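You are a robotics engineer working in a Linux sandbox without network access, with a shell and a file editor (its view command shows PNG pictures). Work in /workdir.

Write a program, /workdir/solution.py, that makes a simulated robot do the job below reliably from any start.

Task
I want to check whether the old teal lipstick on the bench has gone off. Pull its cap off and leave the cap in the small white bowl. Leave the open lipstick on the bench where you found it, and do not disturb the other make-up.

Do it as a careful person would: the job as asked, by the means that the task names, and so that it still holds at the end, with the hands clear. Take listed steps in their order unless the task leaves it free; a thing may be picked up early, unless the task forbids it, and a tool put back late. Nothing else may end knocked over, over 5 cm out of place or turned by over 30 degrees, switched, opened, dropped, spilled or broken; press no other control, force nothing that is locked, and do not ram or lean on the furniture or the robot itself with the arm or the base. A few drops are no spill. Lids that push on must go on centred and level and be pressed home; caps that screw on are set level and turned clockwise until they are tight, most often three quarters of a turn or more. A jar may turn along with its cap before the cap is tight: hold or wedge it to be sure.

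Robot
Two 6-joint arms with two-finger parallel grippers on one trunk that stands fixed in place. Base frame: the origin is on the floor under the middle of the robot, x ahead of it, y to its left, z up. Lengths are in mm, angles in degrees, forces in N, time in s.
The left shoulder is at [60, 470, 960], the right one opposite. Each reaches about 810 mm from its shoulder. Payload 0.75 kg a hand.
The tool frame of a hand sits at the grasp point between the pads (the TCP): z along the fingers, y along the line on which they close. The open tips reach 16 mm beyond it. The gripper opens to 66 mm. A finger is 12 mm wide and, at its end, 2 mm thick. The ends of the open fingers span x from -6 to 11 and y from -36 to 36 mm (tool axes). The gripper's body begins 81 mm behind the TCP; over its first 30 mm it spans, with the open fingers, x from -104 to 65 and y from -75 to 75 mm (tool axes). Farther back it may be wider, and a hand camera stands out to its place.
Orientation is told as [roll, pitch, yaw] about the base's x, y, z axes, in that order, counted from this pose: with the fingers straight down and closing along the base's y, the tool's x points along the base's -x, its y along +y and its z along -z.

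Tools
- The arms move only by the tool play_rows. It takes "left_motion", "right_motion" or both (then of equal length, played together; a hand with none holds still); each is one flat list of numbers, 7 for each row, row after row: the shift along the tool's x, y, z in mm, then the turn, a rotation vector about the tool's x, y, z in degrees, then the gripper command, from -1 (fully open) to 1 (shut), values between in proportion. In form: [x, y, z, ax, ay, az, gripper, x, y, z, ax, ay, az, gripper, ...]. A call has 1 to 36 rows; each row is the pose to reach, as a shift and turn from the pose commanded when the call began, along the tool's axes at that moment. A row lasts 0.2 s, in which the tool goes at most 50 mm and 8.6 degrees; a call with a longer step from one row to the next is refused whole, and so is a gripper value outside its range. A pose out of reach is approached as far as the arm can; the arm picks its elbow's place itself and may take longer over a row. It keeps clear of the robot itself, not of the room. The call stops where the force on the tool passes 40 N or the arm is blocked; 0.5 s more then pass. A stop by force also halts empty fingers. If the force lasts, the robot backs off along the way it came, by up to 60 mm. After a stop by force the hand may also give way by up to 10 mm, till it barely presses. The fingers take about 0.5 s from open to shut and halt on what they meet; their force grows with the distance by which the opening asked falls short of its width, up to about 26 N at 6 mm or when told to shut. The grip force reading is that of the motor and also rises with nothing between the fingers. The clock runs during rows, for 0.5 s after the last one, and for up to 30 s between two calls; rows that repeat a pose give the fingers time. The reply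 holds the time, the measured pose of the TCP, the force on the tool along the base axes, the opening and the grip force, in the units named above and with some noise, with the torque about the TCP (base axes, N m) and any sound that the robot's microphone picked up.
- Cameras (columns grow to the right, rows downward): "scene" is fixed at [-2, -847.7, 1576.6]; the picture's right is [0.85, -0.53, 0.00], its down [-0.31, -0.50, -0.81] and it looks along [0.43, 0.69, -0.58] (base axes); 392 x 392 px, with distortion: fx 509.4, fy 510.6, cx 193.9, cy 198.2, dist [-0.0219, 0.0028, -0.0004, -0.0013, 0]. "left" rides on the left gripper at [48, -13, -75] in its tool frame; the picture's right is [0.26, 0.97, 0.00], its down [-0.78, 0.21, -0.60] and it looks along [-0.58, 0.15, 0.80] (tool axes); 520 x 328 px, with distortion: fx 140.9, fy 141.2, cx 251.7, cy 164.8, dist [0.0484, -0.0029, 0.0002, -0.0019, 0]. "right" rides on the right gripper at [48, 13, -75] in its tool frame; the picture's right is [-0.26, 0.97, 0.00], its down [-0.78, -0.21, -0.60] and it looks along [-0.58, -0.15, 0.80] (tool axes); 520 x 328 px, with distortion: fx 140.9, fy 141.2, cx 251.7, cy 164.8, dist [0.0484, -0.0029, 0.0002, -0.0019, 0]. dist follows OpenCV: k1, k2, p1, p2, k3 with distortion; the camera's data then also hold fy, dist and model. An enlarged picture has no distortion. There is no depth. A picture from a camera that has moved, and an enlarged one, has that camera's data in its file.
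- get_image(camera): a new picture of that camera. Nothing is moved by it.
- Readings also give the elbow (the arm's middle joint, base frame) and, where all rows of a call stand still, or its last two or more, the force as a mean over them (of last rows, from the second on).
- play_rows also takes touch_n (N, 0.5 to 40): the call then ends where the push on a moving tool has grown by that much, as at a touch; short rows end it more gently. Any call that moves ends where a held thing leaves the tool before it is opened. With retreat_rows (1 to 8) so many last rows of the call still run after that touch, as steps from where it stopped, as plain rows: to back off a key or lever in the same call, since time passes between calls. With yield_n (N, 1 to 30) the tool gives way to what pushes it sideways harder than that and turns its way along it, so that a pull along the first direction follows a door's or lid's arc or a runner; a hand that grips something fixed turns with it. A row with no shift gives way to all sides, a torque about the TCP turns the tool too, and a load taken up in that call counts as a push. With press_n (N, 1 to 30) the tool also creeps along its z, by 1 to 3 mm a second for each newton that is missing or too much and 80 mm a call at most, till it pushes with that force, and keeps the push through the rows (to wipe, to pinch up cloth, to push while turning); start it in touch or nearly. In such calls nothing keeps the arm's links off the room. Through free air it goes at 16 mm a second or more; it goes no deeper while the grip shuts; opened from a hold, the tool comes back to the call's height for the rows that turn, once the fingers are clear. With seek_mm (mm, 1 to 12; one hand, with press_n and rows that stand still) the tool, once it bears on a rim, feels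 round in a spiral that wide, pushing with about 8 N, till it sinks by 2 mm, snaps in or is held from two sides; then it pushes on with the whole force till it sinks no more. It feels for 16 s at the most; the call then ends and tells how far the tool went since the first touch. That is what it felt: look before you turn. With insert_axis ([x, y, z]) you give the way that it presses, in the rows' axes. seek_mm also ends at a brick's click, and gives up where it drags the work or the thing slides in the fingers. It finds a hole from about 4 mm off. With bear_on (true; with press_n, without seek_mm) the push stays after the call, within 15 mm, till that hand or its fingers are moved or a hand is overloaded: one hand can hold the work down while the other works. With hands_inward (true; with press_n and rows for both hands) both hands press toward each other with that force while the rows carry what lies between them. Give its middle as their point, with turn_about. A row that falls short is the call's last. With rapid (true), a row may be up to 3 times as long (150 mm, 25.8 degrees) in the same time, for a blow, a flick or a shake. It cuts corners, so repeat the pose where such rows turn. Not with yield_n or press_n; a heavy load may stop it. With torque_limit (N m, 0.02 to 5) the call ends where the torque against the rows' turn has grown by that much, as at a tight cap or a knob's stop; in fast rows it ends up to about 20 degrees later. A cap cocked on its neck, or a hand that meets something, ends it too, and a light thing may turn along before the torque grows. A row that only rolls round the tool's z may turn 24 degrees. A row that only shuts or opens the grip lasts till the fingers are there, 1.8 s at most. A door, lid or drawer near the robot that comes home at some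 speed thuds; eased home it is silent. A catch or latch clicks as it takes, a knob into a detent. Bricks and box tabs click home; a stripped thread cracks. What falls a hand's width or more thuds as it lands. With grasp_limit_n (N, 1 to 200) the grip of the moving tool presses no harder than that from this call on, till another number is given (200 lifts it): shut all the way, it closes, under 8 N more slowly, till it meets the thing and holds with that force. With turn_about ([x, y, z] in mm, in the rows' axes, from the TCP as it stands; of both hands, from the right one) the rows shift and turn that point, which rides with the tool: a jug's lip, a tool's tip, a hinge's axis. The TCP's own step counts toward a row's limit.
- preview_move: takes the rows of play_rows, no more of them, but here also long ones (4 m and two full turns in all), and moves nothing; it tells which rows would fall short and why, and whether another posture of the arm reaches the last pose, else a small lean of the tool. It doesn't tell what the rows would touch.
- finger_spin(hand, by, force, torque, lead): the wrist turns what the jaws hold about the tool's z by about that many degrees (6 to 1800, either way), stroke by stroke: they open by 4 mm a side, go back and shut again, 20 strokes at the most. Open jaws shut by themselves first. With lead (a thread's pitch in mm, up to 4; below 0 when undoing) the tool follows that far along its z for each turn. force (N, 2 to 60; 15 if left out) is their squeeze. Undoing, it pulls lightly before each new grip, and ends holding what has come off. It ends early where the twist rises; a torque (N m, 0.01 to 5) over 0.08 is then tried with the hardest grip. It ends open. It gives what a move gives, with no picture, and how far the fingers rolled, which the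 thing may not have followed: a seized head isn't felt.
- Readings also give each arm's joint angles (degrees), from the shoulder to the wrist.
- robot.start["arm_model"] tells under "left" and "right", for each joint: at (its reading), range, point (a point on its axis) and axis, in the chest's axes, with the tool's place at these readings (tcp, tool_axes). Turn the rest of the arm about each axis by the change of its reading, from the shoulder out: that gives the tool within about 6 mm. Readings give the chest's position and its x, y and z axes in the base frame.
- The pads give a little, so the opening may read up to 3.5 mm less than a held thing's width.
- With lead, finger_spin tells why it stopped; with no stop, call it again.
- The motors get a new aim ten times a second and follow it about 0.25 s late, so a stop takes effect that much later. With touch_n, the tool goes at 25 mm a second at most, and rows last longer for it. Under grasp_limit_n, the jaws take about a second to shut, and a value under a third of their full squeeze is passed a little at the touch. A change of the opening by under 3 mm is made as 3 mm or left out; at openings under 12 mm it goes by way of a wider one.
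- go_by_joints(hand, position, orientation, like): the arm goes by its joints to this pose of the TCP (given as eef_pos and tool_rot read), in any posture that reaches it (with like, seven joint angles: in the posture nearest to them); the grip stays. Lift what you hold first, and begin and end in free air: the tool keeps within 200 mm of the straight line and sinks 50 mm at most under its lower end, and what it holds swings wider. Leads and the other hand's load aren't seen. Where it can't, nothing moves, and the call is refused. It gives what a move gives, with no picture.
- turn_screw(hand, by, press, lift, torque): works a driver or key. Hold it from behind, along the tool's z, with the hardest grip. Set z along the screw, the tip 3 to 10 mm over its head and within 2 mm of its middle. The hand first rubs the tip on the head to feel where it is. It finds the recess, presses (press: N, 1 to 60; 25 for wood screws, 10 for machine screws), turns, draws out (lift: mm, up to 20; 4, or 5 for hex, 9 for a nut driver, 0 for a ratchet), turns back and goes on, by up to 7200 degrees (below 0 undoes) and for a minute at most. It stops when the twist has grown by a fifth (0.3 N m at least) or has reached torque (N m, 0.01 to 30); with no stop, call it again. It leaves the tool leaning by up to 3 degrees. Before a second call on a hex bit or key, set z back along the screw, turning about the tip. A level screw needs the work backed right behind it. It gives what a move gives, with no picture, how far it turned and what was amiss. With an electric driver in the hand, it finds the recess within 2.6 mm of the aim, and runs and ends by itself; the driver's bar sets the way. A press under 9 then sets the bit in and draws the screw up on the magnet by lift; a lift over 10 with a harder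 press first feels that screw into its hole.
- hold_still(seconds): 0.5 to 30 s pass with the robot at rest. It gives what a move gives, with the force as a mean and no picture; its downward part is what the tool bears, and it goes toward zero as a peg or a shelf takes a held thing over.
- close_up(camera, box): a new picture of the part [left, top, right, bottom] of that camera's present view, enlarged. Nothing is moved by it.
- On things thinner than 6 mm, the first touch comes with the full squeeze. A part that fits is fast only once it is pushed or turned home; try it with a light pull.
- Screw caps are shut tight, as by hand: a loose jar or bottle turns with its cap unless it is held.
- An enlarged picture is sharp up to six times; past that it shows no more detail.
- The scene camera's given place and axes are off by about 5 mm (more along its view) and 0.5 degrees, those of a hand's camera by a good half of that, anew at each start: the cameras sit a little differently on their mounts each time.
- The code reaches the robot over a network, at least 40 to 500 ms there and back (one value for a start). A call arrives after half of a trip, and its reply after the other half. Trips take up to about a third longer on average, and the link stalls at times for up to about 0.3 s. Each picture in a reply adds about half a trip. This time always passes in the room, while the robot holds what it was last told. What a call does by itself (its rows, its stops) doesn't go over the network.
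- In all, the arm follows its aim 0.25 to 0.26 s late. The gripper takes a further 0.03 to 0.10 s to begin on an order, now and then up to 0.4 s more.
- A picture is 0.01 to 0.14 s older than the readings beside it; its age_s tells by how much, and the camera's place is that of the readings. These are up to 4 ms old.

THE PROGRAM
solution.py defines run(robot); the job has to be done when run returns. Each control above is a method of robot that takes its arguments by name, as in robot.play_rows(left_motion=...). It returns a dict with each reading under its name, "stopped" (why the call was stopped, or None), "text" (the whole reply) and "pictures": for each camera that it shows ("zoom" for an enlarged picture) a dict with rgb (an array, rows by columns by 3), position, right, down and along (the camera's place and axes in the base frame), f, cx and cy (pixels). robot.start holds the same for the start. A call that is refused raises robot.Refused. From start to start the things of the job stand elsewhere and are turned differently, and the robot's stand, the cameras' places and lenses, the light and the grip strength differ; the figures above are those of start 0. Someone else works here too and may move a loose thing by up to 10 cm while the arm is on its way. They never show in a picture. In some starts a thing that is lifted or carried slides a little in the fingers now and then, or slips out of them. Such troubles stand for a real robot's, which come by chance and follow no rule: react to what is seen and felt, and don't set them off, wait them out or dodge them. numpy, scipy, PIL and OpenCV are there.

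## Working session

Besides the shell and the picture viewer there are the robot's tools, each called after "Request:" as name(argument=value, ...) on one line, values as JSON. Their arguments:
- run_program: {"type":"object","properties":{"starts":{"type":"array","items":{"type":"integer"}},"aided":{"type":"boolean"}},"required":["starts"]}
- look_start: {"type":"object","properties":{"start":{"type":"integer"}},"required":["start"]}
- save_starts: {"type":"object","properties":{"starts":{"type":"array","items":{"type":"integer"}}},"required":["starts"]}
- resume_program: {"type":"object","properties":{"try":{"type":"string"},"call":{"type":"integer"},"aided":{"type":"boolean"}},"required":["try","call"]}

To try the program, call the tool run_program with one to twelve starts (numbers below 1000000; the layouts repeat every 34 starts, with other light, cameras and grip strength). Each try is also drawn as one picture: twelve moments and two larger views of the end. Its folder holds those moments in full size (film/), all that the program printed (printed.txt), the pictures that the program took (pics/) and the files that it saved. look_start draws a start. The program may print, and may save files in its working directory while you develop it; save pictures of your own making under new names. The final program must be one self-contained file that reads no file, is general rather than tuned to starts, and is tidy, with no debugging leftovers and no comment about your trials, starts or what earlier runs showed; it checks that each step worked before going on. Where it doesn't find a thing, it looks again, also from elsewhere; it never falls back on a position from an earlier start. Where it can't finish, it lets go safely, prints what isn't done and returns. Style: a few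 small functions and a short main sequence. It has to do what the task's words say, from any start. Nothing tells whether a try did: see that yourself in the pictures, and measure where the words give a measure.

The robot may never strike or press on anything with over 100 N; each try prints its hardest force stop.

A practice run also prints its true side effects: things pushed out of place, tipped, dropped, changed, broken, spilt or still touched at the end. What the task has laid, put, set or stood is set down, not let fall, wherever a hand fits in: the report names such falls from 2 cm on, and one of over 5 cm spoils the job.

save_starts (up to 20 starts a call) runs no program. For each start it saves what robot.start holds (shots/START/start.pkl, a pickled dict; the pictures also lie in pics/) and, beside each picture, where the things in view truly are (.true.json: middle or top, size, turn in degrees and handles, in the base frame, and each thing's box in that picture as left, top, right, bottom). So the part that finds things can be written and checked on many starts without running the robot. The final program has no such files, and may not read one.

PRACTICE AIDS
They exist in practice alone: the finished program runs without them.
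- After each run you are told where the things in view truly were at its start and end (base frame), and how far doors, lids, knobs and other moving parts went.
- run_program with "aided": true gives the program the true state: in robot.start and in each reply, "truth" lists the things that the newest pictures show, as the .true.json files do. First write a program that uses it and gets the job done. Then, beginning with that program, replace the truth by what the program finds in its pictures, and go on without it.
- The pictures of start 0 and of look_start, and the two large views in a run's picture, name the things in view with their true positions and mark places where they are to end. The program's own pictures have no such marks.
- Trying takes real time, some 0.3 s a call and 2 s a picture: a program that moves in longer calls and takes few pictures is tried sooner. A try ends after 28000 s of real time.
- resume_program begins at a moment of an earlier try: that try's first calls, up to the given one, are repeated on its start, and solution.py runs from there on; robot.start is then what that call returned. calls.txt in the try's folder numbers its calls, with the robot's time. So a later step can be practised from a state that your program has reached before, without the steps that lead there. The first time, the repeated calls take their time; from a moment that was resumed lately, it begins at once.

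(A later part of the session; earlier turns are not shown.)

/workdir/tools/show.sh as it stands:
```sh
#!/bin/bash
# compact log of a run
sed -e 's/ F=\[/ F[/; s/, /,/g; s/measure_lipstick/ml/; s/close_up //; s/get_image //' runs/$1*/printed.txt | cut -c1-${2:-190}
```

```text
    err [-1.4  2.9  2.4] [ 1.  0. -0.] tilt [ 0.5 -1.4 -0. ]
[34] t=42.3 grip<let_go L p=[573.0, 41.3, 768.4] r=[-7.8, -48.9, -78.9] F=[7.1, -2.3, 1.5] w=49.9 g=0.0  
[35] t=43.9 move<let_go L p=[569.5, 43.6, 788.3] r=[-9.0, -48.3, -77.9] F=[1.0, -1.3, -7.2] w=49.9 g=0.1  
    err [ -3.5   2.3 -10.1]  tilt [ 1.6 -4.6  0. ]
[36] t=45.9 move<let_go L p=[565.4, 102.8, 869.0] r=[-8.9, -48.8, -77.8] F=[21.3, -11.0, -7.7] w=49.9 g=0.1  
    err [ 0.4 -0.6  4. ]  tilt [ 1.6 -4.6  0. ]
[37] look get_image left lipstick[565, 28, 749] t0 z[735, 763] bowl[591, -187, 756] t0 z[735, 776] cap[577, -251, 841] t1 z[818, 864]
[38] look<see_bowl get_image right lipstick[565, 28, 749] t0 z[735, 763] bowl[591, -187, 756] t0 z[735, 776] cap[577, -251, 841] t1 z[818, 864]
    bowl [ 588.  -184.   734.1] 0.5139885
    fit11 [ 593.9 -189.7  742. ] d=[ 5.9 -5.7  7.9] match 0.72
[39] t=47.7 move<over_bowl R p=[594.5, -214.0, 847.8] r=[1.9, -54.3, 83.7] F=[-22.1, -4.8, 3.7] w=21.1 g=29.2  
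    err [ 2.6 -1.1  1.6] [-0.1 -0.2  0.2] tilt [ 0.5 -1.4 -0. ]
[40] look<see_bowl get_image right lipstick[565, 28, 749] t0 z[735, 763] bowl[591, -187, 756] t0 z[735, 776] cap[591, -205, 819] t2 z[795, 842]
    bowl [ 593.9 -197.7  748. ] 0.6128941
    fit12 [ 596.1 -190.8  743. ] d=[ 2.2  7.  -5. ] match 0.60
[41] t=49.2 move<over_bowl R p=[594.4, -200.5, 843.4] r=[2.4, -54.2, 83.0] F=[-18.4, -5.6, 4.4] w=21.1 g=29.0  
    err [-0.9 -1.6 -0.8] [-0.1  0.1 -0. ] tilt [ 0.5 -1.4 -0. ]
[42] t=51.2 move<over_bowl R p=[596.0, -197.1, 794.5] r=[2.4, -54.4, 83.0] F=[-20.0, -5.6, 6.4] w=21.1 g=28.6  
    err [0.7 1.8 1.3] [ 0.1  0.1 -0. ] tilt [ 0.5 -1.4 -0. ]
[43] look get_image right lipstick[565, 28, 749] t0 z[735, 763] bowl[591, -187, 756] t0 z[735, 776] cap[592, -189, 765] t2 z[742, 789]
[44] t=52.5 grip<let_go R p=[596.4, -196.8, 794.5] r=[1.8, -54.5, 83.5] F=[-8.3, -3.0, 5.3] w=32.2 g=0.0  
[45] t=54.0 move<let_go R p=[595.7, -197.1, 820.1] r=[1.5, -54.5, 83.9] F=[19.6, 4.0, -8.5] w=32.2 g=0.2  
    err [-0.7 -0.3 -4.4]  tilt [ 0.5 -1.4 -0. ]
[46] t=55.6 move<let_go R p=[590.5, -256.2, 867.8] r=[1.5, -54.8, 83.6] F=[20.1, 3.4, -7.7] w=32.2 g=0.1  
    err [0.2 0.7 2.8]  tilt [ 0.5 -1.4 -0. ]
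[47] look get_image right lipstick[565, 28, 749] t0 z[735, 763] bowl[591, -187, 756] t0 z[735, 776] cap[592, -189, 765] t0 z[742, 788]

start 13: the program ran to its end; ended at 72 s after 50 calls; force stops 0; side effects: none; picture: runs/015_start13/film.png
truly, at the start (base frame, mm): lipstick middle [530.0, -7.0, 749.0], turned -45.0 degrees; small bowl middle [501.0, -128.0, 756.0], turned -117.0 degrees; lipstick cap middle [530.0, -7.0, 787.0], turned -45.0 degrees; lipstick middle [523.0, 129.0, 744.0], turned -111.0 degrees; lipstick middle [523.0, 184.0, 745.0], turned -7.0 degrees; lipstick cap middle [527.0, 221.0, 745.0], turned -7.0 degrees; lipstick cap middle [558.0, 115.0, 744.0], turned -111.0 degrees; lipstick middle [568.0, 289.0, 745.0], turned -78.0 degrees; left bench drawer middle [334.0, 217.0, 631.0], slid to 0.0 (shut 0.0, open 320.0); lipstick middle [624.0, 69.0, 745.0], turned -64.0 degrees; lip cream tube middle [481.0, 399.0, 745.0], turned -123.0 degrees; lip cream tube cap middle [525.0, 370.0, 745.0], turned -123.0 degrees; lipstick cap middle [605.0, 296.0, 745.0], turned -78.0 degrees; lipstick cap middle [658.0, 86.0, 745.0], turned -64.0 degrees
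truly, at the end (base frame, mm): lipstick middle [532.0, -9.0, 749.0], turned -45.0 degrees; small bowl middle [501.0, -128.0, 756.0], turned -117.0 degrees; party pink lipstick tip middle [532.0, -8.0, 791.0], slid to -0.0 (shut 0.0, open 15.0); party pink lipstick sleeve middle [532.0, -9.0, 784.0], turned to 0.0 degrees (shut 0.0, open 300.0); lipstick cap middle [501.0, -131.0, 765.0], turned -45.0 degrees; lipstick cap middle [558.0, 115.0, 744.0], turned -111.0 degrees; lipstick middle [523.0, 129.0, 744.0], turned -111.0 degrees; lipstick middle [624.0, 69.0, 745.0], turned -64.0 degrees; lipstick middle [523.0, 184.0, 745.0], turned -7.0 degrees; lipstick cap middle [658.0, 86.0, 745.0], turned -64.0 degrees; lipstick cap middle [527.0, 221.0, 745.0], turned -7.0 degrees; lipstick cap middle [751.0, 85.0, 745.0], turned -173.0 degrees; lipstick middle [747.0, 122.0, 745.0], turned -173.0 degrees; lipstick middle [568.0, 289.0, 745.0], turned -78.0 degrees; lip gloss middle [757.0, -45.0, 743.0], turned -72.0 degrees; lipstick cap middle [605.0, 296.0, 745.0], turned -78.0 degrees
truly, parts that move: left bench drawer slides from 0 (shut) to 320 (open) mm: 0 at the start, 0 to 0 on the way, 0 at the end; party pink lipstick sleeve turns from 0 (shut) to 300 (open) degrees: 0 at the start, 0 to 0 on the way, 0 at the end; party pink lipstick tip slides from 0 (shut) to 15 (open) mm: -0 at the start, -0 to -0 on the way, -0 at the end
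1.0)), (array([872., 128., 735.]), np.float32(0.5468909))]
[36] t=53.4 move<over_bowl R p=[489.3, -221.6, 860.4] r=[-3.1, -52.4, 87.8] F=[15.7, 5.0, -7.8] w=21.1 g=32.9  
    err [0.6 1.3 4.8] [ 0.7 -0.6  0.3] tilt [ 3.4  1.1 -0. ]
[37] t=54.8 grip<let_go L p=[530.0, -7.2, 760.9] r=[-0.1, -46.0, -84.9] F=[-3.5, 1.3, 1.8] w=49.9 g=0.0  
[38] t=56.6 move<let_go L p=[530.8, -6.2, 785.6] r=[-0.5, -45.8, -83.9] F=[23.7, -17.0, -12.1] w=49.9 g=0.0  
    err [ 0.8  1.  -5.3]  tilt [-1.9 -0.3 -0. ]
[39] t=58.9 move<let_go L p=[524.4, 51.3, 867.1] r=[-0.5, -46.0, -84.4] F=[21.7, -15.3, -7.0] w=49.9 g=0.0  
    err [-0.6 -2.2  2.1]  tilt [-1.9 -0.3 -0. ]
[40] look get_image left lipstick[532, -9, 749] t0 z[735, 763] bowl[501, -128, 756] t0 z[735, 776] cap[494, -213, 842] t1 z[819, 865]
[41] look<see_bowl get_image right lipstick[532, -9, 749] t0 z[735, 763] bowl[501, -128, 756] t0 z[735, 776] cap[494, -213, 842] t1 z[819, 865]
    bowl [ 488.  -136.   735.5] 0.6945283
    fit12 [ 493.  -134.9  734.8] d=[ 5.   1.1 -0.7] match 0.86
[42] t=61.7 move<over_bowl R p=[489.0, -159.3, 837.0] r=[-2.3, -51.4, 87.1] F=[-14.9, -7.1, 3.7] w=21.1 g=33.1  
    err [-2.  -1.2 -1.9] [-0.3 -0.   0.3] tilt [ 3.4  1.1 -0. ]
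[43] look<see_bowl get_image right lipstick[532, -9, 749] t0 z[735, 763] bowl[501, -128, 756] t0 z[735, 776] cap[494, -150, 818] t1 z[794, 841]
    bowl [ 497.  -130.9  728.8] 0.5505521
    fit13 [ 494.8 -133.3  731.6] d=[-2.2 -2.4  2.8] match 0.79
[44] t=63.8 move<over_bowl R p=[494.4, -141.9, 832.3] r=[-1.9, -51.5, 86.6] F=[-13.8, -7.6, 5.2] w=21.1 g=33.1  
    err [ 0.3 -0.4 -0.4] [-0.2  0.2  0.1] tilt [ 3.4  1.1 -0. ]
[45] t=66.0 move<over_bowl R p=[495.2, -140.4, 784.9] r=[-2.2, -51.9, 86.2] F=[-13.7, -6.3, 9.5] w=21.1 g=33.2  
    err [1.1 1.1 3.2] [ 0.2  0.1 -0.6] tilt [ 3.4  1.1 -0. ]
[46] look get_image right lipstick[532, -9, 749] t0 z[735, 763] bowl[501, -128, 756] t0 z[735, 776] cap[501, -131, 765] t1 z[742, 789]
[47] t=67.9 grip<let_go R p=[495.6, -140.2, 783.3] r=[-2.4, -51.9, 86.4] F=[-8.9, -5.4, 6.4] w=31.9 g=0.0  
[48] t=69.8 move<let_go R p=[495.8, -140.3, 810.4] r=[-2.9, -51.5, 87.1] F=[14.2, 6.8, -9.3] w=31.9 g=0.0  
    err [ 0.2 -0.1 -2.9]  tilt [ 3.4  1.1 -0. ]
[49] t=71.8 move<let_go R p=[490.2, -199.5, 865.4] r=[-2.9, -51.9, 87.4] F=[15.3, 6.1, -7.8] w=31.9 g=0.1  
    err [0.2 0.5 0.4]  tilt [ 3.4  1.1 -0. ]
[50] look get_image right lipstick[532, -9, 749] t0 z[735, 763] bowl[501, -128, 756] t0 z[735, 776] cap[501, -131, 765] t0 z[742, 788]

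start 14: the program ran to its end; ended at 60 s after 46 calls; force stops 0; side effects: none; picture: runs/015_start14/film.png
truly, at the start (base frame, mm): lipstick middle [495.0, 28.0, 749.0], turned -45.0 degrees; small bowl middle [532.0, -102.0, 756.0], turned -118.0 degrees; lipstick cap middle [495.0, 28.0, 787.0], turned -45.0 degrees; lipstick middle [487.0, 219.0, 745.0], turned -7.0 degrees; lipstick middle [487.0, 164.0, 744.0], turned -111.0 degrees; lipstick cap middle [492.0, 257.0, 745.0], turned -7.0 degrees; lipstick cap middle [523.0, 150.0, 744.0], turned -111.0 degrees; lipstick middle [532.0, 324.0, 745.0], turned -78.0 degrees; lipstick middle [589.0, 104.0, 745.0], turned -64.0 degrees; lip cream tube cap middle [490.0, 406.0, 745.0], turned -123.0 degrees; lipstick cap middle [569.0, 332.0, 745.0], turned -78.0 degrees; lip cream tube middle [445.0, 435.0, 745.0], turned -123.0 degrees; lipstick cap middle [622.0, 121.0, 745.0], turned -64.0 degrees; left bench drawer middle [299.0, 253.0, 631.0], slid to 0.0 (shut 0.0, open 320.0); lip liner middle [665.0, 289.0, 740.0], turned -131.0 degrees; lip gloss middle [722.0, -10.0, 743.0], turned -72.0 degrees
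truly, at the end (base frame, mm): lipstick middle [494.0, 28.0, 749.0], turned -44.0 degrees; small bowl middle [532.0, -102.0, 756.0], turned -118.0 degrees; party pink lipstick tip middle [494.0, 28.0, 791.0], slid to -0.0 (shut 0.0, open 15.0); party pink lipstick sleeve middle [494.0, 28.0, 784.0], turned to -0.0 degrees (shut 0.0, open 300.0); lipstick cap middle [525.0, -106.0, 765.0], turned -42.0 degrees; lipstick cap middle [523.0, 150.0, 744.0], turned -111.0 degrees; lipstick middle [487.0, 164.0, 744.0], turned -111.0 degrees; lipstick middle [589.0, 104.0, 745.0], turned -64.0 degrees; lipstick middle [487.0, 219.0, 745.0], turned -7.0 degrees; lipstick cap middle [622.0, 121.0, 745.0], turned -64.0 degrees; lipstick cap middle [492.0, 257.0, 745.0], turned -7.0 degrees; lipstick cap middle [716.0, 120.0, 745.0], turned -173.0 degrees; lipstick middle [711.0, 157.0, 745.0], turned -173.0 degrees; lipstick middle [532.0, 324.0, 745.0], turned -78.0 degrees; lipstick cap middle [569.0, 332.0, 745.0], turned -78.0 degrees; lip gloss middle [722.0, -10.0, 743.0], turned -72.0 degrees
truly, parts that move: left bench drawer slides from 0 (shut) to 320 (open) mm: 0 at the start, 0 to 0 on the way, 0 at the end; party pink lipstick sleeve turns from 0 (shut) to 300 (open) degrees: -0 at the start, -0 to -0 on the way, -0 at the end; right bench drawer slides from 0 (shut) to 320 (open) mm: 0 at the start, 0 to 0 on the way, 0 at the end; party pink lipstick tip slides from 0 (shut) to 15 (open) mm: -0 at the start, -0 to -0 on the way, -0 at the end
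]), np.float32(0.9917079)), (array([ 528., -100.,  735.]), np.float32(0.9145379))]
[32] t=43.4 move<over_bowl R p=[520.4, -183.7, 860.7] r=[-6.1, -52.3, 89.6] F=[16.8, 7.9, -6.8] w=21.1 g=26.5  
    err [-0.3 -0.8  3.3] [ 0.6  0.3 -0.3] tilt [3.4 3.8 0. ]
[33] t=44.7 grip<let_go L p=[496.6, 36.4, 760.7] r=[-4.7, -46.6, -82.0] F=[7.7, -3.4, 0.5] w=49.9 g=0.1  
[34] t=46.4 move<let_go L p=[496.3, 36.8, 783.4] r=[-4.8, -46.3, -81.8] F=[17.3, -12.1, -10.5] w=49.9 g=0.1  
    err [-0.3  0.4 -7.3]  tilt [-0.7 -3.6  0. ]
[35] t=48.4 move<let_go L p=[491.6, 96.7, 868.0] r=[-4.7, -46.7, -82.1] F=[15.9, -10.5, -7.6] w=49.9 g=0.0  
    err [0.5 0.1 3. ]  tilt [-0.7 -3.6  0. ]
[36] look get_image left lipstick[494, 28, 749] t0 z[735, 763] bowl[532, -102, 756] t0 z[735, 776] cap[529, -186, 841] t0 z[818, 864]
[37] look<see_bowl get_image right lipstick[494, 28, 749] t0 z[735, 763] bowl[532, -102, 756] t0 z[735, 776] cap[529, -186, 841] t0 z[818, 864]
    bowl [ 508.  -104.   737.3] 0.6671342
    fit11 [513.5 -97.4 732.6] d=[ 5.5  6.6 -4.7] match 0.79
[38] t=50.8 move<over_bowl R p=[510.9, -121.2, 838.2] r=[-7.3, -51.6, 91.0] F=[-14.9, -8.4, 4.9] w=21.1 g=27.3  
    err [-0.5 -0.6  1.4] [-0.1 -0.5  0.1] tilt [3.4 3.8 0. ]
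[39] look<see_bowl get_image right lipstick[494, 28, 749] t0 z[735, 763] bowl[532, -102, 756] t0 z[735, 776] cap[520, -124, 817] t1 z[794, 841]
    bowl [549.5 -97.4 726.6] 0.46873713
    fit12 [558.6 -97.2 734.7] d=[9.1 0.3 8.1] match 0.14
[40] t=52.5 move<over_bowl R p=[513.3, -106.9, 832.3] r=[-6.8, -51.5, 90.8] F=[-16.0, -8.7, 5.8] w=21.0 g=27.6  
    err [ 0.6 -1.3 -1.5] [-0.2 -0.2  0.4] tilt [3.4 3.8 0. ]
[41] t=54.4 move<over_bowl R p=[515.3, -102.7, 789.1] r=[-6.3, -52.3, 89.6] F=[-14.5, -9.1, 10.3] w=21.0 g=26.8  
    err [2.6 2.9 6.3] [ 0.5  0.2 -0.5] tilt [3.4 3.8 0. ]
[42] look get_image right lipstick[494, 28, 749] t0 z[735, 763] bowl[532, -102, 756] t0 z[735, 776] cap[525, -106, 765] t1 z[742, 788]
[43] t=55.8 grip<let_go R p=[515.2, -103.2, 785.5] r=[-6.7, -52.0, 90.0] F=[-9.3, -6.5, 6.8] w=32.0 g=0.0  
[44] t=57.5 move<let_go R p=[514.2, -104.5, 809.0] r=[-6.8, -51.4, 90.2] F=[15.3, 7.8, -11.2] w=32.0 g=0.1  
    err [-1.  -1.3 -6.5]  tilt [3.4 3.8 0. ]
[45] t=59.4 move<let_go R p=[507.9, -164.0, 864.9] r=[-6.9, -51.7, 90.5] F=[16.0, 7.4, -7.2] w=32.0 g=0.0  
    err [-0.7  0.2 -0.1]  tilt [3.4 3.8 0. ]
[46] look get_image right lipstick[494, 28, 749] t0 z[735, 763] bowl[532, -102, 756] t0 z[735, 776] cap[525, -106, 765] t0 z[742, 788]

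start 15: the program ran to its end; ended at 62 s after 49 calls; force stops 0; side effects: none; picture: runs/015_start15/film.png
truly, at the start (base frame, mm): lipstick middle [566.0, 28.0, 749.0], turned -45.0 degrees; small bowl middle [671.0, -62.0, 756.0], turned -53.0 degrees; lipstick middle [558.0, 219.0, 745.0], turned -7.0 degrees; lipstick middle [558.0, 164.0, 744.0], turned -111.0 degrees; lipstick cap middle [562.0, 257.0, 745.0], turned -7.0 degrees; lipstick cap middle [566.0, 28.0, 787.0], turned -45.0 degrees; lipstick cap middle [593.0, 150.0, 744.0], turned -111.0 degrees; lipstick middle [603.0, 324.0, 745.0], turned -78.0 degrees; lip cream tube middle [516.0, 435.0, 745.0], turned -123.0 degrees; left bench drawer middle [369.0, 253.0, 631.0], slid to 0.0 (shut 0.0, open 320.0); lip cream tube cap middle [561.0, 406.0, 745.0], turned -123.0 degrees; lipstick cap middle [640.0, 332.0, 745.0], turned -78.0 degrees; lipstick middle [659.0, 104.0, 745.0], turned -64.0 degrees; lipstick cap middle [693.0, 121.0, 745.0], turned -64.0 degrees; lip colour pan middle [463.0, 534.0, 741.0], turned -51.0 degrees
truly, at the end (base frame, mm): lipstick middle [563.0, 29.0, 749.0], turned -44.0 degrees; small bowl middle [671.0, -62.0, 756.0], turned -53.0 degrees; party pink lipstick tip middle [563.0, 29.0, 791.0], slid to -0.0 (shut 0.0, open 15.0); party pink lipstick sleeve middle [563.0, 29.0, 784.0], turned to -0.0 degrees (shut 0.0, open 300.0); lipstick cap middle [666.0, -67.0, 765.0], turned -70.0 degrees; lipstick cap middle [593.0, 150.0, 744.0], turned -111.0 degrees; lipstick middle [558.0, 164.0, 744.0], turned -111.0 degrees; lipstick middle [659.0, 104.0, 745.0], turned -64.0 degrees; lipstick middle [558.0, 219.0, 745.0],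 turned -7.0 degrees; lipstick cap middle [693.0, 121.0, 745.0], turned -64.0 degrees; lipstick cap middle [562.0, 257.0, 745.0], turned -7.0 degrees; lip gloss middle [793.0, -10.0, 743.0], turned -72.0 degrees; liquid lipstick middle [850.0, -110.0, 743.0], turned -21.0 degrees; lipstick cap middle [787.0, 120.0, 745.0], turned -173.0 degrees; lipstick middle [603.0, 324.0, 745.0], turned -78.0 degrees; lipstick middle [782.0, 157.0, 745.0], turned -173.0 degrees
truly, parts that move: left bench drawer slides from 0 (shut) to 320 (open) mm: 0 at the start, 0 to 0 on the way, 0 at the end; party pink lipstick sleeve turns from 0 (shut) to 300 (open) degrees: -0 at the start, -0 to -0 on the way, -0 at the end; party pink lipstick tip slides from 0 (shut) to 15 (open) mm: -0 at the start, -0 to -0 on the way, -0 at the end
p.float32(0.99998397)), (array([672., -68., 735.]), np.float32(0.7719185))]
[35] t=45.4 move<over_bowl R p=[625.5, -136.1, 855.0] r=[-10.0, -51.9, 67.9] F=[19.7, 7.8, -8.2] w=21.1 g=22.3  
    err [-0.9 -0.   2.8] [ 0.5 -0.2 -0.2] tilt [ 5.9  3.8 -0. ]
[36] t=46.6 grip<let_go L p=[566.9, 38.6, 760.5] r=[2.7, -47.1, -87.1] F=[-3.0, 1.0, 3.3] w=50.0 g=0.0  
[37] t=48.3 move<let_go L p=[565.4, 38.5, 783.0] r=[2.2, -47.1, -87.0] F=[26.1, -16.5, -11.5] w=50.0 g=0.1  
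    err [-1.5 -0.1 -7.5]  tilt [-0.7  1.5 -0. ]
[38] t=50.4 move<let_go L p=[562.2, 100.0, 867.1] r=[1.8, -47.4, -86.5] F=[23.5, -11.8, -7.2] w=50.0 g=0.1  
    err [1.6 1.7 2.1]  tilt [-0.7  1.5 -0. ]
[39] look get_image left lipstick[563, 29, 749] t0 z[735, 763] bowl[671, -62, 756] t0 z[735, 776] cap[637, -143, 841] t2 z[817, 864]
[40] look<see_bowl get_image right lipstick[563, 29, 749] t0 z[735, 763] bowl[671, -62, 756] t0 z[735, 776] cap[637, -143, 841] t2 z[817, 864]
    bowl [648. -52. 732.] 0.7272718
    fit11 [650.7 -59.2 734.5] d=[ 2.7 -7.2  2.4] match 0.75
[41] t=52.8 move<over_bowl R p=[642.0, -82.5, 843.9] r=[-10.3, -51.0, 73.0] F=[-24.9, -12.4, 4.9] w=21.1 g=22.2  
    err [ 1.1 -2.3  5.3] [-0.1 -0.6 -0.3] tilt [ 5.9  3.8 -0. ]
[42] look<see_bowl get_image right lipstick[563, 29, 749] t0 z[735, 763] bowl[671, -62, 756] t0 z[735, 776] cap[652, -87, 829] t2 z[805, 852]
    bowl [666.7 -47.2 728.5] 0.72618437
    fit12 [659.6 -53.7 729.9] d=[-7.1 -6.6  1.5] match 0.90
[43] t=54.7 move<over_bowl R p=[656.7, -59.2, 829.4] r=[-9.7, -51.3, 67.9] F=[-25.2, -13.9, 6.5] w=21.1 g=21.9  
    err [ 1.2  1.6 -1.7] [0.  0.1 0.1] tilt [ 5.9  3.8 -0. ]
[44] t=56.6 move<over_bowl R p=[654.8, -60.2, 783.6] r=[-10.3, -52.3, 63.2] F=[6.2, 1.6, 3.4] w=21.1 g=21.8  
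    err [-0.1  0.3  3.5] [ 0.4 -0.1 -0.1] tilt [ 5.9  3.8 -0. ]
[45] look get_image right lipstick[563, 29, 749] t0 z[735, 763] bowl[671, -62, 756] t0 z[735, 776] cap[665, -67, 766] t2 z[743, 790]
[46] t=58.1 grip<let_go R p=[653.5, -60.9, 779.7] r=[-9.7, -51.9, 62.7] F=[-16.3, -7.7, 7.7] w=32.2 g=0.1  
[47] t=59.8 move<let_go R p=[652.1, -61.6, 798.2] r=[-9.5, -50.8, 62.7] F=[20.9, 10.9, -11.9] w=32.2 g=0.1  
    err [ -1.4  -0.7 -11.5]  tilt [ 5.9  3.8 -0. ]
[48] t=61.8 move<let_go R p=[617.6, -110.4, 868.8] r=[-9.4, -51.3, 62.4] F=[18.8, 10.5, -9.9] w=32.2 g=0.1  
    err [-0.5  0.6  3.8]  tilt [ 5.9  3.8 -0. ]
[49] look get_image right lipstick[563, 29, 749] t0 z[735, 763] bowl[671, -62, 756] t0 z[735, 776] cap[666, -67, 765] t0 z[742, 788]

start 16: the program ran to its end; ended at 66 s after 47 calls; force stops 0; side effects: none; picture: runs/015_start16/film.png
truly, at the start (base frame, mm): lipstick middle [495.0, -42.0, 749.0], turned -45.0 degrees; small bowl middle [626.0, -176.0, 756.0], turned -119.0 degrees; lipstick cap middle [495.0, -42.0, 787.0], turned -45.0 degrees; lipstick middle [487.0, 149.0, 745.0], turned -7.0 degrees; lipstick middle [487.0, 93.0, 744.0], turned -111.0 degrees; lipstick cap middle [492.0, 186.0, 745.0], turned -7.0 degrees; lipstick cap middle [523.0, 80.0, 744.0], turned -111.0 degrees; lipstick middle [532.0, 253.0, 745.0], turned -78.0 degrees; lip cream tube middle [445.0, 364.0, 745.0], turned -123.0 degrees; lip cream tube cap middle [490.0, 335.0, 745.0], turned -123.0 degrees; lipstick cap middle [569.0, 261.0, 745.0], turned -78.0 degrees; lipstick middle [589.0, 34.0, 745.0], turned -64.0 degrees; left bench drawer middle [299.0, 182.0, 631.0], slid to 0.0 (shut 0.0, open 320.0); lipstick cap middle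 [622.0, 50.0, 745.0], turned -64.0 degrees
truly, at the end (base frame, mm): lipstick middle [496.0, -42.0, 749.0], turned -45.0 degrees; small bowl middle [626.0, -176.0, 756.0], turned -119.0 degrees; party pink lipstick tip middle [497.0, -41.0, 791.0], slid to -0.0 (shut 0.0, open 15.0); party pink lipstick sleeve middle [496.0, -42.0, 784.0], turned to -0.0 degrees (shut 0.0, open 300.0); lipstick cap middle [623.0, -179.0, 765.0], turned -45.0 degrees; lipstick cap middle [523.0, 80.0, 744.0], turned -111.0 degrees; lipstick middle [487.0, 93.0, 744.0], turned -111.0 degrees; lipstick middle [589.0, 34.0, 745.0], turned -64.0 degrees; lipstick middle [487.0, 149.0, 745.0], turned -7.0 degrees; lipstick cap middle [622.0, 50.0, 745.0], turned -64.0 degrees; lipstick cap middle [492.0, 186.0, 745.0], turned -7.0 degrees; liquid lipstick middle [779.0, -181.0, 743.0], turned -21.0 degrees; lip gloss middle [722.0, -81.0, 743.0], turned -72.0 degrees; liquid lipstick cap middle [787.0, -159.0, 743.0], turned -21.0 degrees; lipstick cap middle [716.0, 49.0, 745.0], turned -173.0 degrees; lipstick middle [711.0, 87.0, 745.0], turned -173.0 degrees
truly, parts that move: left bench drawer slides from 0 (shut) to 320 (open) mm: 0 at the start, 0 to 0 on the way, 0 at the end; right bench drawer slides from 0 (shut) to 320 (open) mm: 0 at the start, 0 to 0 on the way, 0 at the end; party pink lipstick sleeve turns from 0 (shut) to 300 (open) degrees: -0 at the start, -0 to -0 on the way, -0 at the end; party pink lipstick tip slides from 0 (shut) to 15 (open) mm: -0 at the start, -0 to -0 on the way, -0 at the end
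[(array([ 628., -172.,  735.]), np.float32(0.99999684)), (array([ 632., -184.,  735.]), np.float32(0.7594618))]
[33] t=47.4 move<over_bowl R p=[619.8, -253.5, 865.8] r=[9.3, -54.2, 77.3] F=[-26.5, -1.4, 2.8] w=21.3 g=32.8  
    err [-0.9  1.4  0.1] [ 0.7  0.3 -0.1] tilt [ 0.6 -5.1 -0. ]
[34] t=49.1 grip<let_go L p=[498.1, -34.0, 760.5] r=[-2.8, -46.9, -83.2] F=[3.1, -2.6, -0.8] w=49.8 g=0.0  
[35] t=50.9 move<let_go L p=[497.1, -33.1, 782.0] r=[-3.2, -46.5, -82.9] F=[22.0, -18.7, -12.2] w=49.8 g=0.0  
    err [-1.   0.9 -8.5]  tilt [-0.8 -2.1 -0. ]
[36] t=53.1 move<let_go L p=[491.5, 25.5, 867.6] r=[-3.6, -46.8, -82.5] F=[19.7, -13.7, -7.3] w=49.8 g=0.1  
    err [-0.8 -1.2  2.6]  tilt [-0.8 -2.1 -0. ]
[37] look get_image left lipstick[496, -42, 749] t0 z[735, 763] bowl[626, -176, 756] t0 z[735, 776] cap[617, -246, 836] t2 z[813, 860]
[38] look<see_bowl get_image right lipstick[496, -42, 749] t0 z[735, 763] bowl[626, -176, 756] t0 z[735, 776] cap[617, -246, 836] t2 z[813, 860]
    bowl [ 624.  -180.   733.5] 0.30012676
[39] t=55.6 move<over_bowl R p=[625.5, -195.4, 842.0] r=[8.6, -53.4, 78.4] F=[-27.8, -6.7, 3.8] w=21.3 g=32.6  
    err [-0.5 -0.3 -1.7] [-0.2  0.1  0.4] tilt [ 0.6 -5.1 -0. ]
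[40] look<see_bowl get_image right lipstick[496, -42, 749] t0 z[735, 763] bowl[626, -176, 756] t0 z[735, 776] cap[622, -187, 812] t2 z[789, 836]
    bowl [ 628.  -192.   745.5] 0.5621169
    fit11 [ 630.2 -181.4  741. ] d=[ 2.2 10.6 -4.5] match 0.71
[41] t=57.6 move<over_bowl R p=[631.9, -190.6, 842.6] r=[8.0, -53.3, 78.4] F=[-32.0, -7.1, 3.6] w=21.3 g=33.6  
    err [ 2.4 -1.   0.4] [-0.4 -0.2 -0.1] tilt [ 0.6 -5.1 -0. ]
[42] t=59.7 move<over_bowl R p=[627.6, -187.6, 795.0] r=[9.1, -53.9, 77.8] F=[-27.1, -7.5, 8.6] w=21.3 g=33.1  
    err [-1.9  2.   3.8] [0.3 0.3 0.2] tilt [ 0.6 -5.1 -0. ]
[43] look get_image right lipstick[496, -42, 749] t0 z[735, 763] bowl[626, -176, 756] t0 z[735, 776] cap[623, -179, 765] t2 z[742, 789]
[44] t=61.5 grip<let_go R p=[628.5, -187.7, 794.2] r=[8.8, -53.9, 77.8] F=[-16.3, -4.9, 5.2] w=32.4 g=0.1  
[45] t=63.2 move<let_go R p=[628.5, -187.9, 815.8] r=[8.9, -53.7, 77.6] F=[29.5, 6.4, -9.4] w=32.4 g=0.0  
    err [ 0.  -0.2 -8.4]  tilt [ 0.6 -5.1 -0. ]
[46] t=65.0 move<let_go R p=[622.4, -248.2, 866.4] r=[9.5, -54.0, 77.0] F=[27.5, 3.6, -7.0] w=32.4 g=0.0  
    err [-0.9 -0.5  1.4]  tilt [ 0.6 -5.1 -0. ]
[47] look get_image right lipstick[496, -42, 749] t0 z[735, 763] bowl[626, -176, 756] t0 z[735, 776] cap[623, -179, 765] t0 z[742, 788]

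start 17: the program ran to its end; ended at 68 s after 48 calls; force stops 0; side effects: none; picture: runs/015_start17/film.png
truly, at the start (base frame, mm): lipstick middle [495.0, -42.0, 749.0], turned -45.0 degrees; small bowl middle [619.0, -245.0, 756.0], turned 114.0 degrees; lipstick middle [487.0, 149.0, 745.0], turned -7.0 degrees; lipstick middle [487.0, 93.0, 744.0], turned -111.0 degrees; lipstick cap middle [492.0, 186.0, 745.0], turned -7.0 degrees; lipstick cap middle [495.0, -42.0, 787.0], turned -45.0 degrees; lipstick cap middle [523.0, 80.0, 744.0], turned -111.0 degrees; lipstick middle [532.0, 253.0, 745.0], turned -78.0 degrees; lip cream tube cap middle [490.0, 335.0, 745.0], turned -123.0 degrees; lip cream tube middle [445.0, 364.0, 745.0], turned -123.0 degrees; lipstick middle [589.0, 34.0, 745.0], turned -64.0 degrees; lipstick cap middle [569.0, 261.0, 745.0], turned -78.0 degrees; left bench drawer middle [299.0, 182.0, 631.0], slid to 0.0 (shut 0.0, open 320.0); lipstick cap middle [622.0, 50.0, 745.0], turned -64.0 degrees; lip liner middle [665.0, 219.0, 740.0], turned -131.0 degrees; lip colour pan middle [392.0, 463.0, 741.0], turned -51.0 degrees
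truly, at the end (base frame, mm): lipstick middle [496.0, -41.0, 749.0], turned -45.0 degrees; small bowl middle [619.0, -245.0, 756.0], turned 114.0 degrees; party pink lipstick sleeve middle [496.0, -41.0, 784.0], turned to -0.0 degrees (shut 0.0, open 300.0); lipstick cap middle [621.0, -250.0, 765.0], turned -33.0 degrees; lipstick cap middle [523.0, 80.0, 744.0], turned -111.0 degrees; lipstick middle [487.0, 93.0, 744.0], turned -111.0 degrees; lipstick middle [589.0, 34.0, 745.0], turned -64.0 degrees; lipstick middle [487.0, 149.0, 745.0], turned -7.0 degrees; lipstick cap middle [622.0, 50.0, 745.0], turned -64.0 degrees; lipstick cap middle [492.0, 186.0, 745.0], turned -7.0 degrees; liquid lipstick middle [779.0, -181.0, 743.0], turned -21.0 degrees; lipstick cap middle [716.0, 49.0, 745.0], turned -173.0 degrees; lipstick middle [532.0, 253.0, 745.0], turned -78.0 degrees; lipstick middle [711.0, 87.0, 745.0], turned -173.0 degrees; right bench drawer middle [748.0, -267.0, 631.0], slid to 0.0 (shut 0.0, open 320.0); lipstick cap middle [569.0, 261.0, 745.0], turned -78.0 degrees
truly, parts that move: left bench drawer slides from 0 (shut) to 320 (open) mm: 0 at the start, 0 to 0 on the way, 0 at the end; party pink lipstick sleeve turns from 0 (shut) to 300 (open) degrees: 0 at the start, 0 to 0 on the way, -0 at the end; right bench drawer slides from 0 (shut) to 320 (open) mm: 0 at the start, 0 to 0 on the way, 0 at the end
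817, 864]
scene bowl [(array([ 616., -252.,  735.]), np.float32(0.9997689)), (array([ 616., -252.,  735.]), np.float32(1.0))]
[34] t=49.5 move<over_bowl R p=[609.2, -332.3, 863.1] r=[6.8, -53.3, 79.8] F=[-24.6, 2.1, 2.8] w=21.1 g=33.4  
    err [0.5 2.6 2.2] [1.  0.1 0.4] tilt [ 2.1 -4.1  0. ]
[35] t=50.9 grip<let_go L p=[492.9, -35.7, 755.3] r=[3.8, -44.8, -87.4] F=[5.4, -4.3, 2.8] w=49.6 g=0.1  
[36] t=52.6 move<let_go L p=[493.3, -35.1, 777.4] r=[3.6, -44.3, -87.0] F=[18.5, -15.7, -11.1] w=49.6 g=0.0  
    err [ 0.4  0.6 -7.9]  tilt [-3.3  2.4 -0. ]
[37] t=54.8 move<let_go L p=[487.9, 25.4, 867.1] r=[2.9, -44.8, -86.4] F=[16.3, -13.5, -7.7] w=49.6 g=0.1  
    err [0.2 0.8 2.1]  tilt [-3.3  2.4 -0. ]
[38] look get_image left lipstick[496, -41, 749] t0 z[735, 763] bowl[619, -245, 756] t0 z[735, 776] cap[611, -330, 842] t2 z[818, 865]
[39] look<see_bowl get_image right lipstick[496, -41, 749] t0 z[735, 763] bowl[619, -245, 756] t0 z[735, 776] cap[611, -330, 842] t2 z[818, 865]
    bowl [ 616.  -248.   728.8] 0.377717
[40] t=57.3 move<over_bowl R p=[614.3, -276.9, 838.3] r=[5.8, -52.1, 80.5] F=[-23.4, -2.4, 4.9] w=20.9 g=33.0  
    err [ 0.3 -1.8 -0.6] [-0.3 -0.3  0.2] tilt [ 2.1 -4.1  0. ]
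[41] look<see_bowl get_image right lipstick[496, -41, 749] t0 z[735, 763] bowl[619, -245, 756] t0 z[735, 776] cap[616, -274, 816] t1 z[793, 839]
    bowl [ 604.  -252.   740.8] 0.4922228
    fit11 [ 618.5 -245.4  733.7] d=[14.5  6.6 -7.1] match 0.82
[42] t=59.3 move<over_bowl R p=[617.7, -252.8, 834.8] r=[6.3, -52.3, 79.9] F=[-24.7, -4.0, 4.9] w=20.9 g=33.1  
    err [-0.   0.8 -0. ] [-0.  0. -0.] tilt [ 2.1 -4.1  0. ]
[43] t=61.5 move<over_bowl R p=[619.6, -252.6, 789.8] r=[6.3, -52.8, 79.6] F=[-23.3, -3.4, 11.0] w=20.9 g=32.6  
    err [1.9 1.  6. ] [ 0.5 -0.1 -0.3] tilt [ 2.1 -4.1  0. ]
[44] look get_image right lipstick[496, -41, 749] t0 z[735, 763] bowl[619, -245, 756] t0 z[735, 776] cap[621, -250, 765] t1 z[742, 788]
[45] t=63.2 grip<let_go R p=[619.7, -253.2, 784.3] r=[6.4, -52.6, 79.5] F=[-26.0, -1.7, 6.5] w=31.9 g=0.1  
[46] t=65.0 move<let_go R p=[617.1, -254.4, 803.3] r=[7.2, -52.1, 78.9] F=[26.5, 4.0, -10.6] w=31.9 g=0.1  
    err [ -2.6  -1.2 -11. ]  tilt [ 2.1 -4.1  0. ]
[47] t=67.0 move<let_go R p=[612.4, -314.6, 865.7] r=[7.1, -52.5, 79.0] F=[25.9, 0.6, -7.5] w=31.9 g=0.1  
    err [ 0.4 -0.4  0.7]  tilt [ 2.1 -4.1  0. ]
[48] look get_image right lipstick[496, -41, 749] t0 z[735, 763] bowl[619, -245, 756] t0 z[735, 776] cap[621, -250, 765] t0 z[742, 788]
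```

```bash
cd /workdir && tools/show.sh 015_start9 200 | sed -n '1,200p' | awk '/\[1[2-9]\]|\[2[0-9]\]|\[3[0-9]\]|final|push|fit/' | sed -n '1,80p'
```

```text
    fit1 [ 0.3 -2.7  1.2] d=[ 0.3 -2.7  1.2] match 0.97
    fit2 [561.1  28.6 731.8  -2.8   2.5] d=[-0.9  1.6 -3.2 -2.8  2.5] match 0.87
    fit3 [-0.6 -4.2  3.4] d=[-0.6 -4.2  3.4] match 0.81
    fit4 [558.2  26.3 727.9  -0.2   3.4] d=[ 2.2  8.3 -7.1 -0.2  3.4] match 0.98
    fit5 [560.8  32.6 733.4   0.1  -0.1] d=[ 2.4 -1.5  0.5  0.1 -0.1] match 0.92
    fit6 [560.9  32.4 732.6  -0.1   0. ] d=[ 0.1 -0.1 -0.7 -0.1  0. ] match 0.88
[12] t=18.6 move<take R p=[560.9,24.2,808.0] r=[-0.9,-51.9,80.5] F[-26.1,-18.7,7.1] w=66.0 g=0.1  
[13] look<ml<take right lipstick[566,29,749] t0 z[735,763] bowl[692,-157,756] t0 z[735,776] cap[566,29,787] t0 z[764,810]
    fit7 [561.2  31.9 732.6   0.    0.1] d=[ 0.4 -0.5 -0.   0.   0.1] match 0.97
    final [ 0.5  1.  -0.3]
[14] t=20.4 grip<take R p=[560.3,25.3,807.9] r=[-0.2,-51.6,80.1] F[-17.8,-12.1,5.8] w=21.2 g=25.9  
[15] t=21.5 push<take R p=[560.2,25.6,807.7] r=[-0.1,-52.0,80.0] F[7.9,5.1,1.2] w=21.2 g=26.4  
    push -2
[16] t=23.4 move<take L p=[566.0,54.2,776.7] r=[-3.6,-45.4,-82.5] F[-24.1,12.3,5.5] w=66.0 g=0.1  
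[17] look<ml<take left lipstick[565,30,749] t0 z[735,764] bowl[692,-157,756] t0 z[735,776] cap[565,30,787] t0 z[764,810]
    fit8 [565.6  29.6 736.1   0.2  -0. ] d=[-2.2  6.1  1.1  0.2 -0. ] match 0.98
[18] t=25.1 move<take L p=[563.8,44.0,767.6] r=[-3.9,-45.3,-82.5] F[-23.3,14.4,7.2] w=66.0 g=0.0  
[19] look<ml<take left lipstick[565,30,749] t0 z[735,764] bowl[692,-157,756] t0 z[735,776] cap[565,30,787] t0 z[764,810]
    fit9 [564.9  29.8 736.2   0.   -0. ] d=[-0.5  0.2  0.   0.  -0. ] match 0.97
[20] t=26.9 move<take L p=[564.4,35.8,759.7] r=[-3.7,-45.4,-82.3] F[-23.2,14.6,8.3] w=66.0 g=0.0  
[21] look<ml<take left lipstick[565,30,749] t0 z[735,764] bowl[692,-157,756] t0 z[735,776] cap[565,30,787] t0 z[764,810]
    fit10 [564.9  30.3 736.3  -0.1  -0. ] d=[-0.   0.6  0.2 -0.1 -0. ] match 0.97
    final [ 0.8  0.  -0.3]
[22] t=28.7 grip<take L p=[565.4,34.7,759.6] r=[-3.4,-45.4,-82.1] F[-22.0,12.6,6.6] w=21.0 g=25.9  
[23] t=29.8 push<take L p=[565.3,34.7,759.6] r=[-3.5,-45.4,-82.1] F[3.8,-2.9,1.6] w=21.0 g=26.5  
    push -2
[24] t=30.9 push<pull_cap L p=[565.3,34.7,759.6] r=[-3.5,-45.4,-82.1] F[-5.0,3.2,3.7] w=21.0 g=25.8  
    push -3
[25] t=32.2 push<pull_cap R p=[561.2,24.9,808.3] r=[-0.4,-51.8,80.1] F[-14.2,-8.7,-7.3] w=21.2 g=26.2  
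    push 7.0
[26] t=33.2 push<pull_cap L p=[565.7,34.7,760.5] r=[-3.6,-45.7,-81.9] F[12.6,-7.3,2.5] w=21.0 g=25.7  
    push -3
[27] t=34.3 push<pull_cap R p=[561.5,24.8,808.9] r=[-0.6,-51.8,80.2] F[14.9,9.4,-12.4] w=21.2 g=25.8  
    push 9.5
[28] t=35.4 push<pull_cap L p=[565.9,34.8,761.0] r=[-3.6,-45.7,-81.9] F[-14.4,8.0,8.3] w=21.0 g=25.7  
    push -5.0
[29] t=36.5 push<pull_cap R p=[561.6,25.1,809.4] r=[-0.5,-51.8,80.1] F[13.4,8.6,-15.4] w=21.2 g=25.8  
    push 12.0
[30] t=37.5 push<pull_cap L p=[566.4,36.4,759.3] r=[-3.6,-45.5,-81.9] F[1.4,1.2,8.4] w=20.8 g=25.7  ['heard: pop']
    push -7.5
[31] t=38.6 push<pull_cap L p=[566.7,36.7,759.3] r=[-3.8,-45.4,-81.6] F[-1.7,2.2,4.4] w=20.8 g=25.7  
    push -3
[32] t=41.4 move<pull_cap R p=[556.7,19.5,815.1] r=[2.5,-49.0,78.2] F[14.3,8.7,-0.3] w=21.0 g=25.8 stopped in row 11 (right hand): the force on the tool passed its limit at 40 N (the readings are from
[33] t=43.3 move<pull_cap R p=[557.0,19.5,825.8] r=[2.2,-49.4,78.3] F[1.0,0.2,3.2] w=21.0 g=25.9 stopped in row 7 (right hand): the force on the tool passed its limit at 40 N (the readings are from af
[34] t=45.6 move<pull_cap R p=[558.8,21.5,840.9] r=[2.0,-50.2,78.2] F[-1.7,-3.0,-9.2] w=21.0 g=25.9  ['stops so far: 2,the hardest at 40 N']
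[35] t=47.5 move<pull_cap R p=[549.9,-5.8,847.2] r=[1.9,-51.3,78.6] F[27.1,19.4,-8.6] w=21.0 g=25.9  ['stops so far: 2,the hardest at 40 N']
[36]  scene lipstick[553,15,751] t13 z[734,769] bowl[692,-157,756] t0 z[735,776] cap[554,0,827] t5 z[802,851]
[37] t=51.4 move<over_bowl R p=[653.3,-249.2,866.1] r=[-1.9,-52.5,71.4] F[-24.0,-2.2,3.0] w=21.0 g=25.7  ['stops so far: 2,the hardest at 40 N']
[38] t=53.1 grip<let_go L p=[555.7,21.9,763.4] r=[-4.6,-46.3,-82.4] F[9.9,-6.0,-1.1] w=49.5 g=0.0  ['stops so far: 2,the hardest at 40 N']
[39] t=54.8 move<let_go L p=[553.5,16.6,794.6] r=[-5.0,-46.6,-82.2] F[24.8,-15.5,-9.8] w=49.5 g=0.0  ['stops so far: 2,the hardest at 40 N']
    fit11 [ 681.9 -158.9  735.4] d=[ 5.9  9.1 -3.5] match 0.82
    fit12 [ 684.  -157.2  734.1] d=[ 6.1  9.7 -7.3] match 0.89
```

View /workdir/runs/015_start9/film.png

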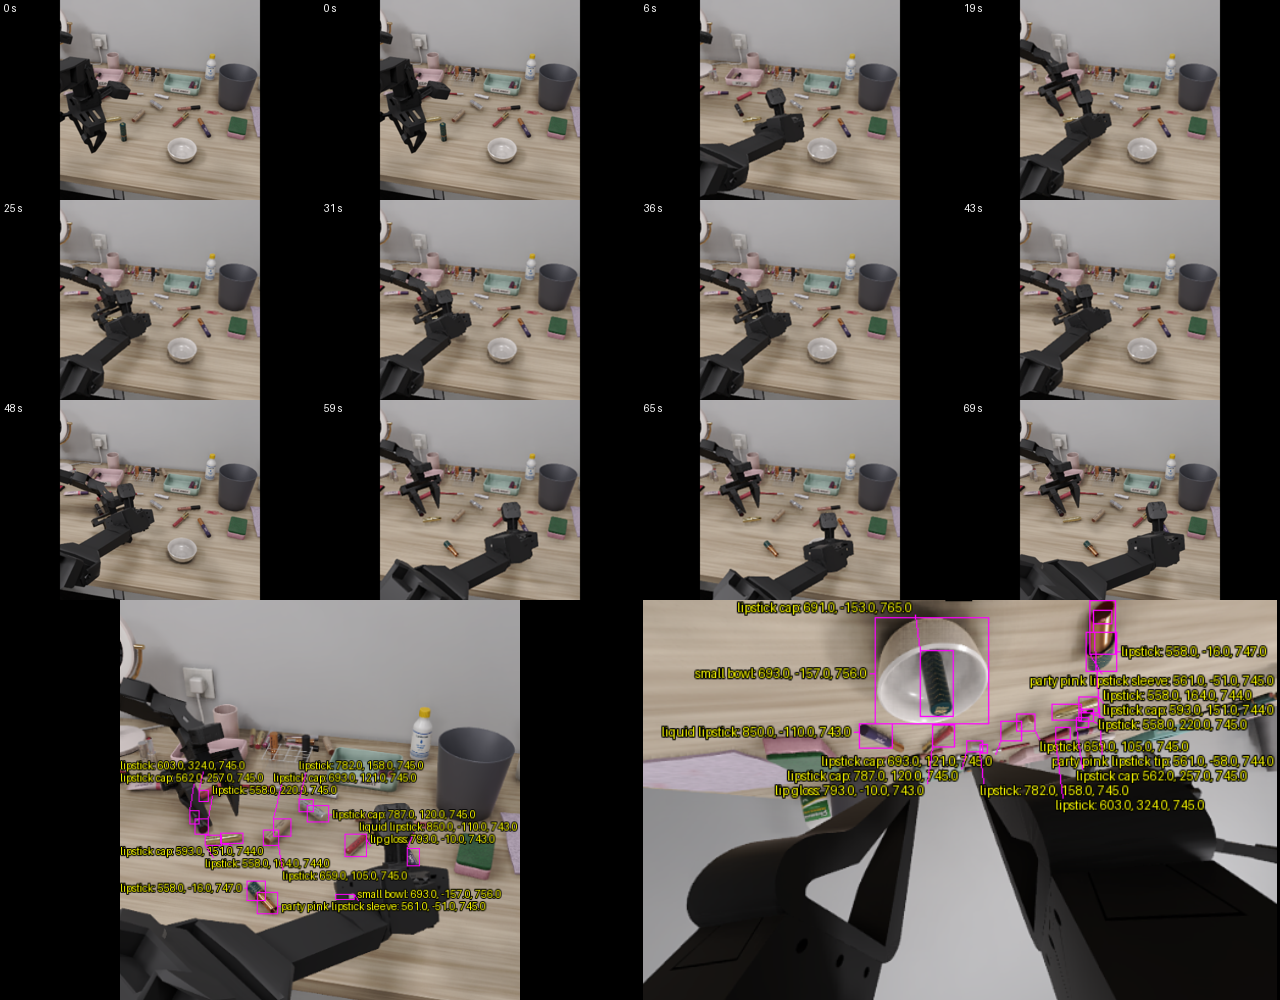

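```bash
cd /workdir && grep -n "stopped in" runs/015_start9/printed.txt | cut -c1-900; ls tools; cat tools/geom3.py 2>/dev/null || cat tools/geom2.py
```

```text
66:[32] t=41.4 move<pull_cap R p=[556.7, 19.5, 815.1] r=[2.5, -49.0, 78.2] F=[14.3, 8.7, -0.3] w=21.0 g=25.8 stopped in row 11 (right hand): the force on the tool passed its limit at 40 N (the readings are from after the stop); the commanded pose is now the measured one ['stops so far: 1, the hardest at 40 N', 'stopped in row 11 (right hand): the force on the tool passed its limit at 40 N (the readings are from after the stop); the commanded pose is now the measured one']
68:[33] t=43.3 move<pull_cap R p=[557.0, 19.5, 825.8] r=[2.2, -49.4, 78.3] F=[1.0, 0.2, 3.2] w=21.0 g=25.9 stopped in row 7 (right hand): the force on the tool passed its limit at 40 N (the readings are from after the stop); the commanded pose is now the measured one ['stops so far: 2, the hardest at 40 N', 'stopped in row 7 (right hand): the force on the tool passed its limit at 40 N (the readings are from after the stop); the commanded pose is now the measured one']
base.py
build.sh
colstat.py
exp1.py
exp2.py
fitfinger.py
geom.py
geom2.py
geom3.py
geom4.py
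handview.py
idfit.py
mont.py
pullfit.py
ringfit.py
show.sh
summ.py
testbowl.py
testspot.py
testtube.py
tipview.py
from geom import *
import json,pickle
def fing(w,s=2.5):
    parts=[]
    for z in np.arange(-55,16.1,s):
        x0=np.interp(z,[-73,-55,-48,16],[-18,-22,-27,-2.5]);x1=np.interp(z,[-73,-55,-47,-35,16],[20,25,28,19,8.5])
        y0=w/2+np.interp(z,[-73,16],[8,0]);y1=w/2+np.interp(z,[-73,-35,16],[28,27,2])
        for sg in(-1,1):
            B=box(x0,x1,y0,y1,z,z+.01,s); B[:,1]*=sg; parts.append(B)
    return np.vstack(parts)
def place(az,s,u,low):
    A=slanted(az,s); h=np.array([np.cos(np.radians(az)),np.sin(np.radians(az)),0])
    return A,h*u+[0,0,low]-A@[8.5,0,16]
HL=lambda w:np.vstack([hand(1,w,fingers=False),fing(w)]);HR=lambda w:np.vstack([hand(-1,w,fingers=False),fing(w)])
if __name__=='__main__':
    m=pickle.load(open('shots/0/start.pkl','rb'))['arm_model'];print(m['left']['range'],m['left']['at'])
    L20,L66,R20=HL(20),HL(60),HR(20)
    for sl,sr in((42,37),(38,37),(38,30),(42,30),(38,25)):
      for sep in(180,160,150,140,130,120,110,100):
        A,pl=place(-sep/2,sl,0,5);B,pr=place(sep/2,sr,0,57)
        T=cKDTree(R20@B.T+pr)
        out=[T.query(L20@A.T+pl)[0].min(),min(T.query(L66@A.T+pl-d*A[:,2])[0].min() for d in(0,20,40))]
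        out+=[T.query(L20@A.T+pl-np.array([.21,.21,1])*z)[0].min() for z in(25,50,75)]
        print(sl,sr,sep,np.round(out))
    for s in range(34):
        T={t['name']:np.array(t['centre']) for t in json.load(open(f'shots/{s}/pics/000_scene.true.json'))['things'] if t.get('tilt')==0}
        L=T['lipstick']-[0,0,14];o=[]
        for side,sl,low in((1,42,5),(1,38,5),(-1,37,57),(-1,30,57)):
            ok=[az for az in range(30,131,5) if joints(side,*(lambda A,p:(p+L,A))(*place(-side*az,sl,0,low)))[0]<68]
            o.append((ok[0],ok[-1]) if ok else None)
        print(s,L[:2],T['small bowl'][:2],o)
```

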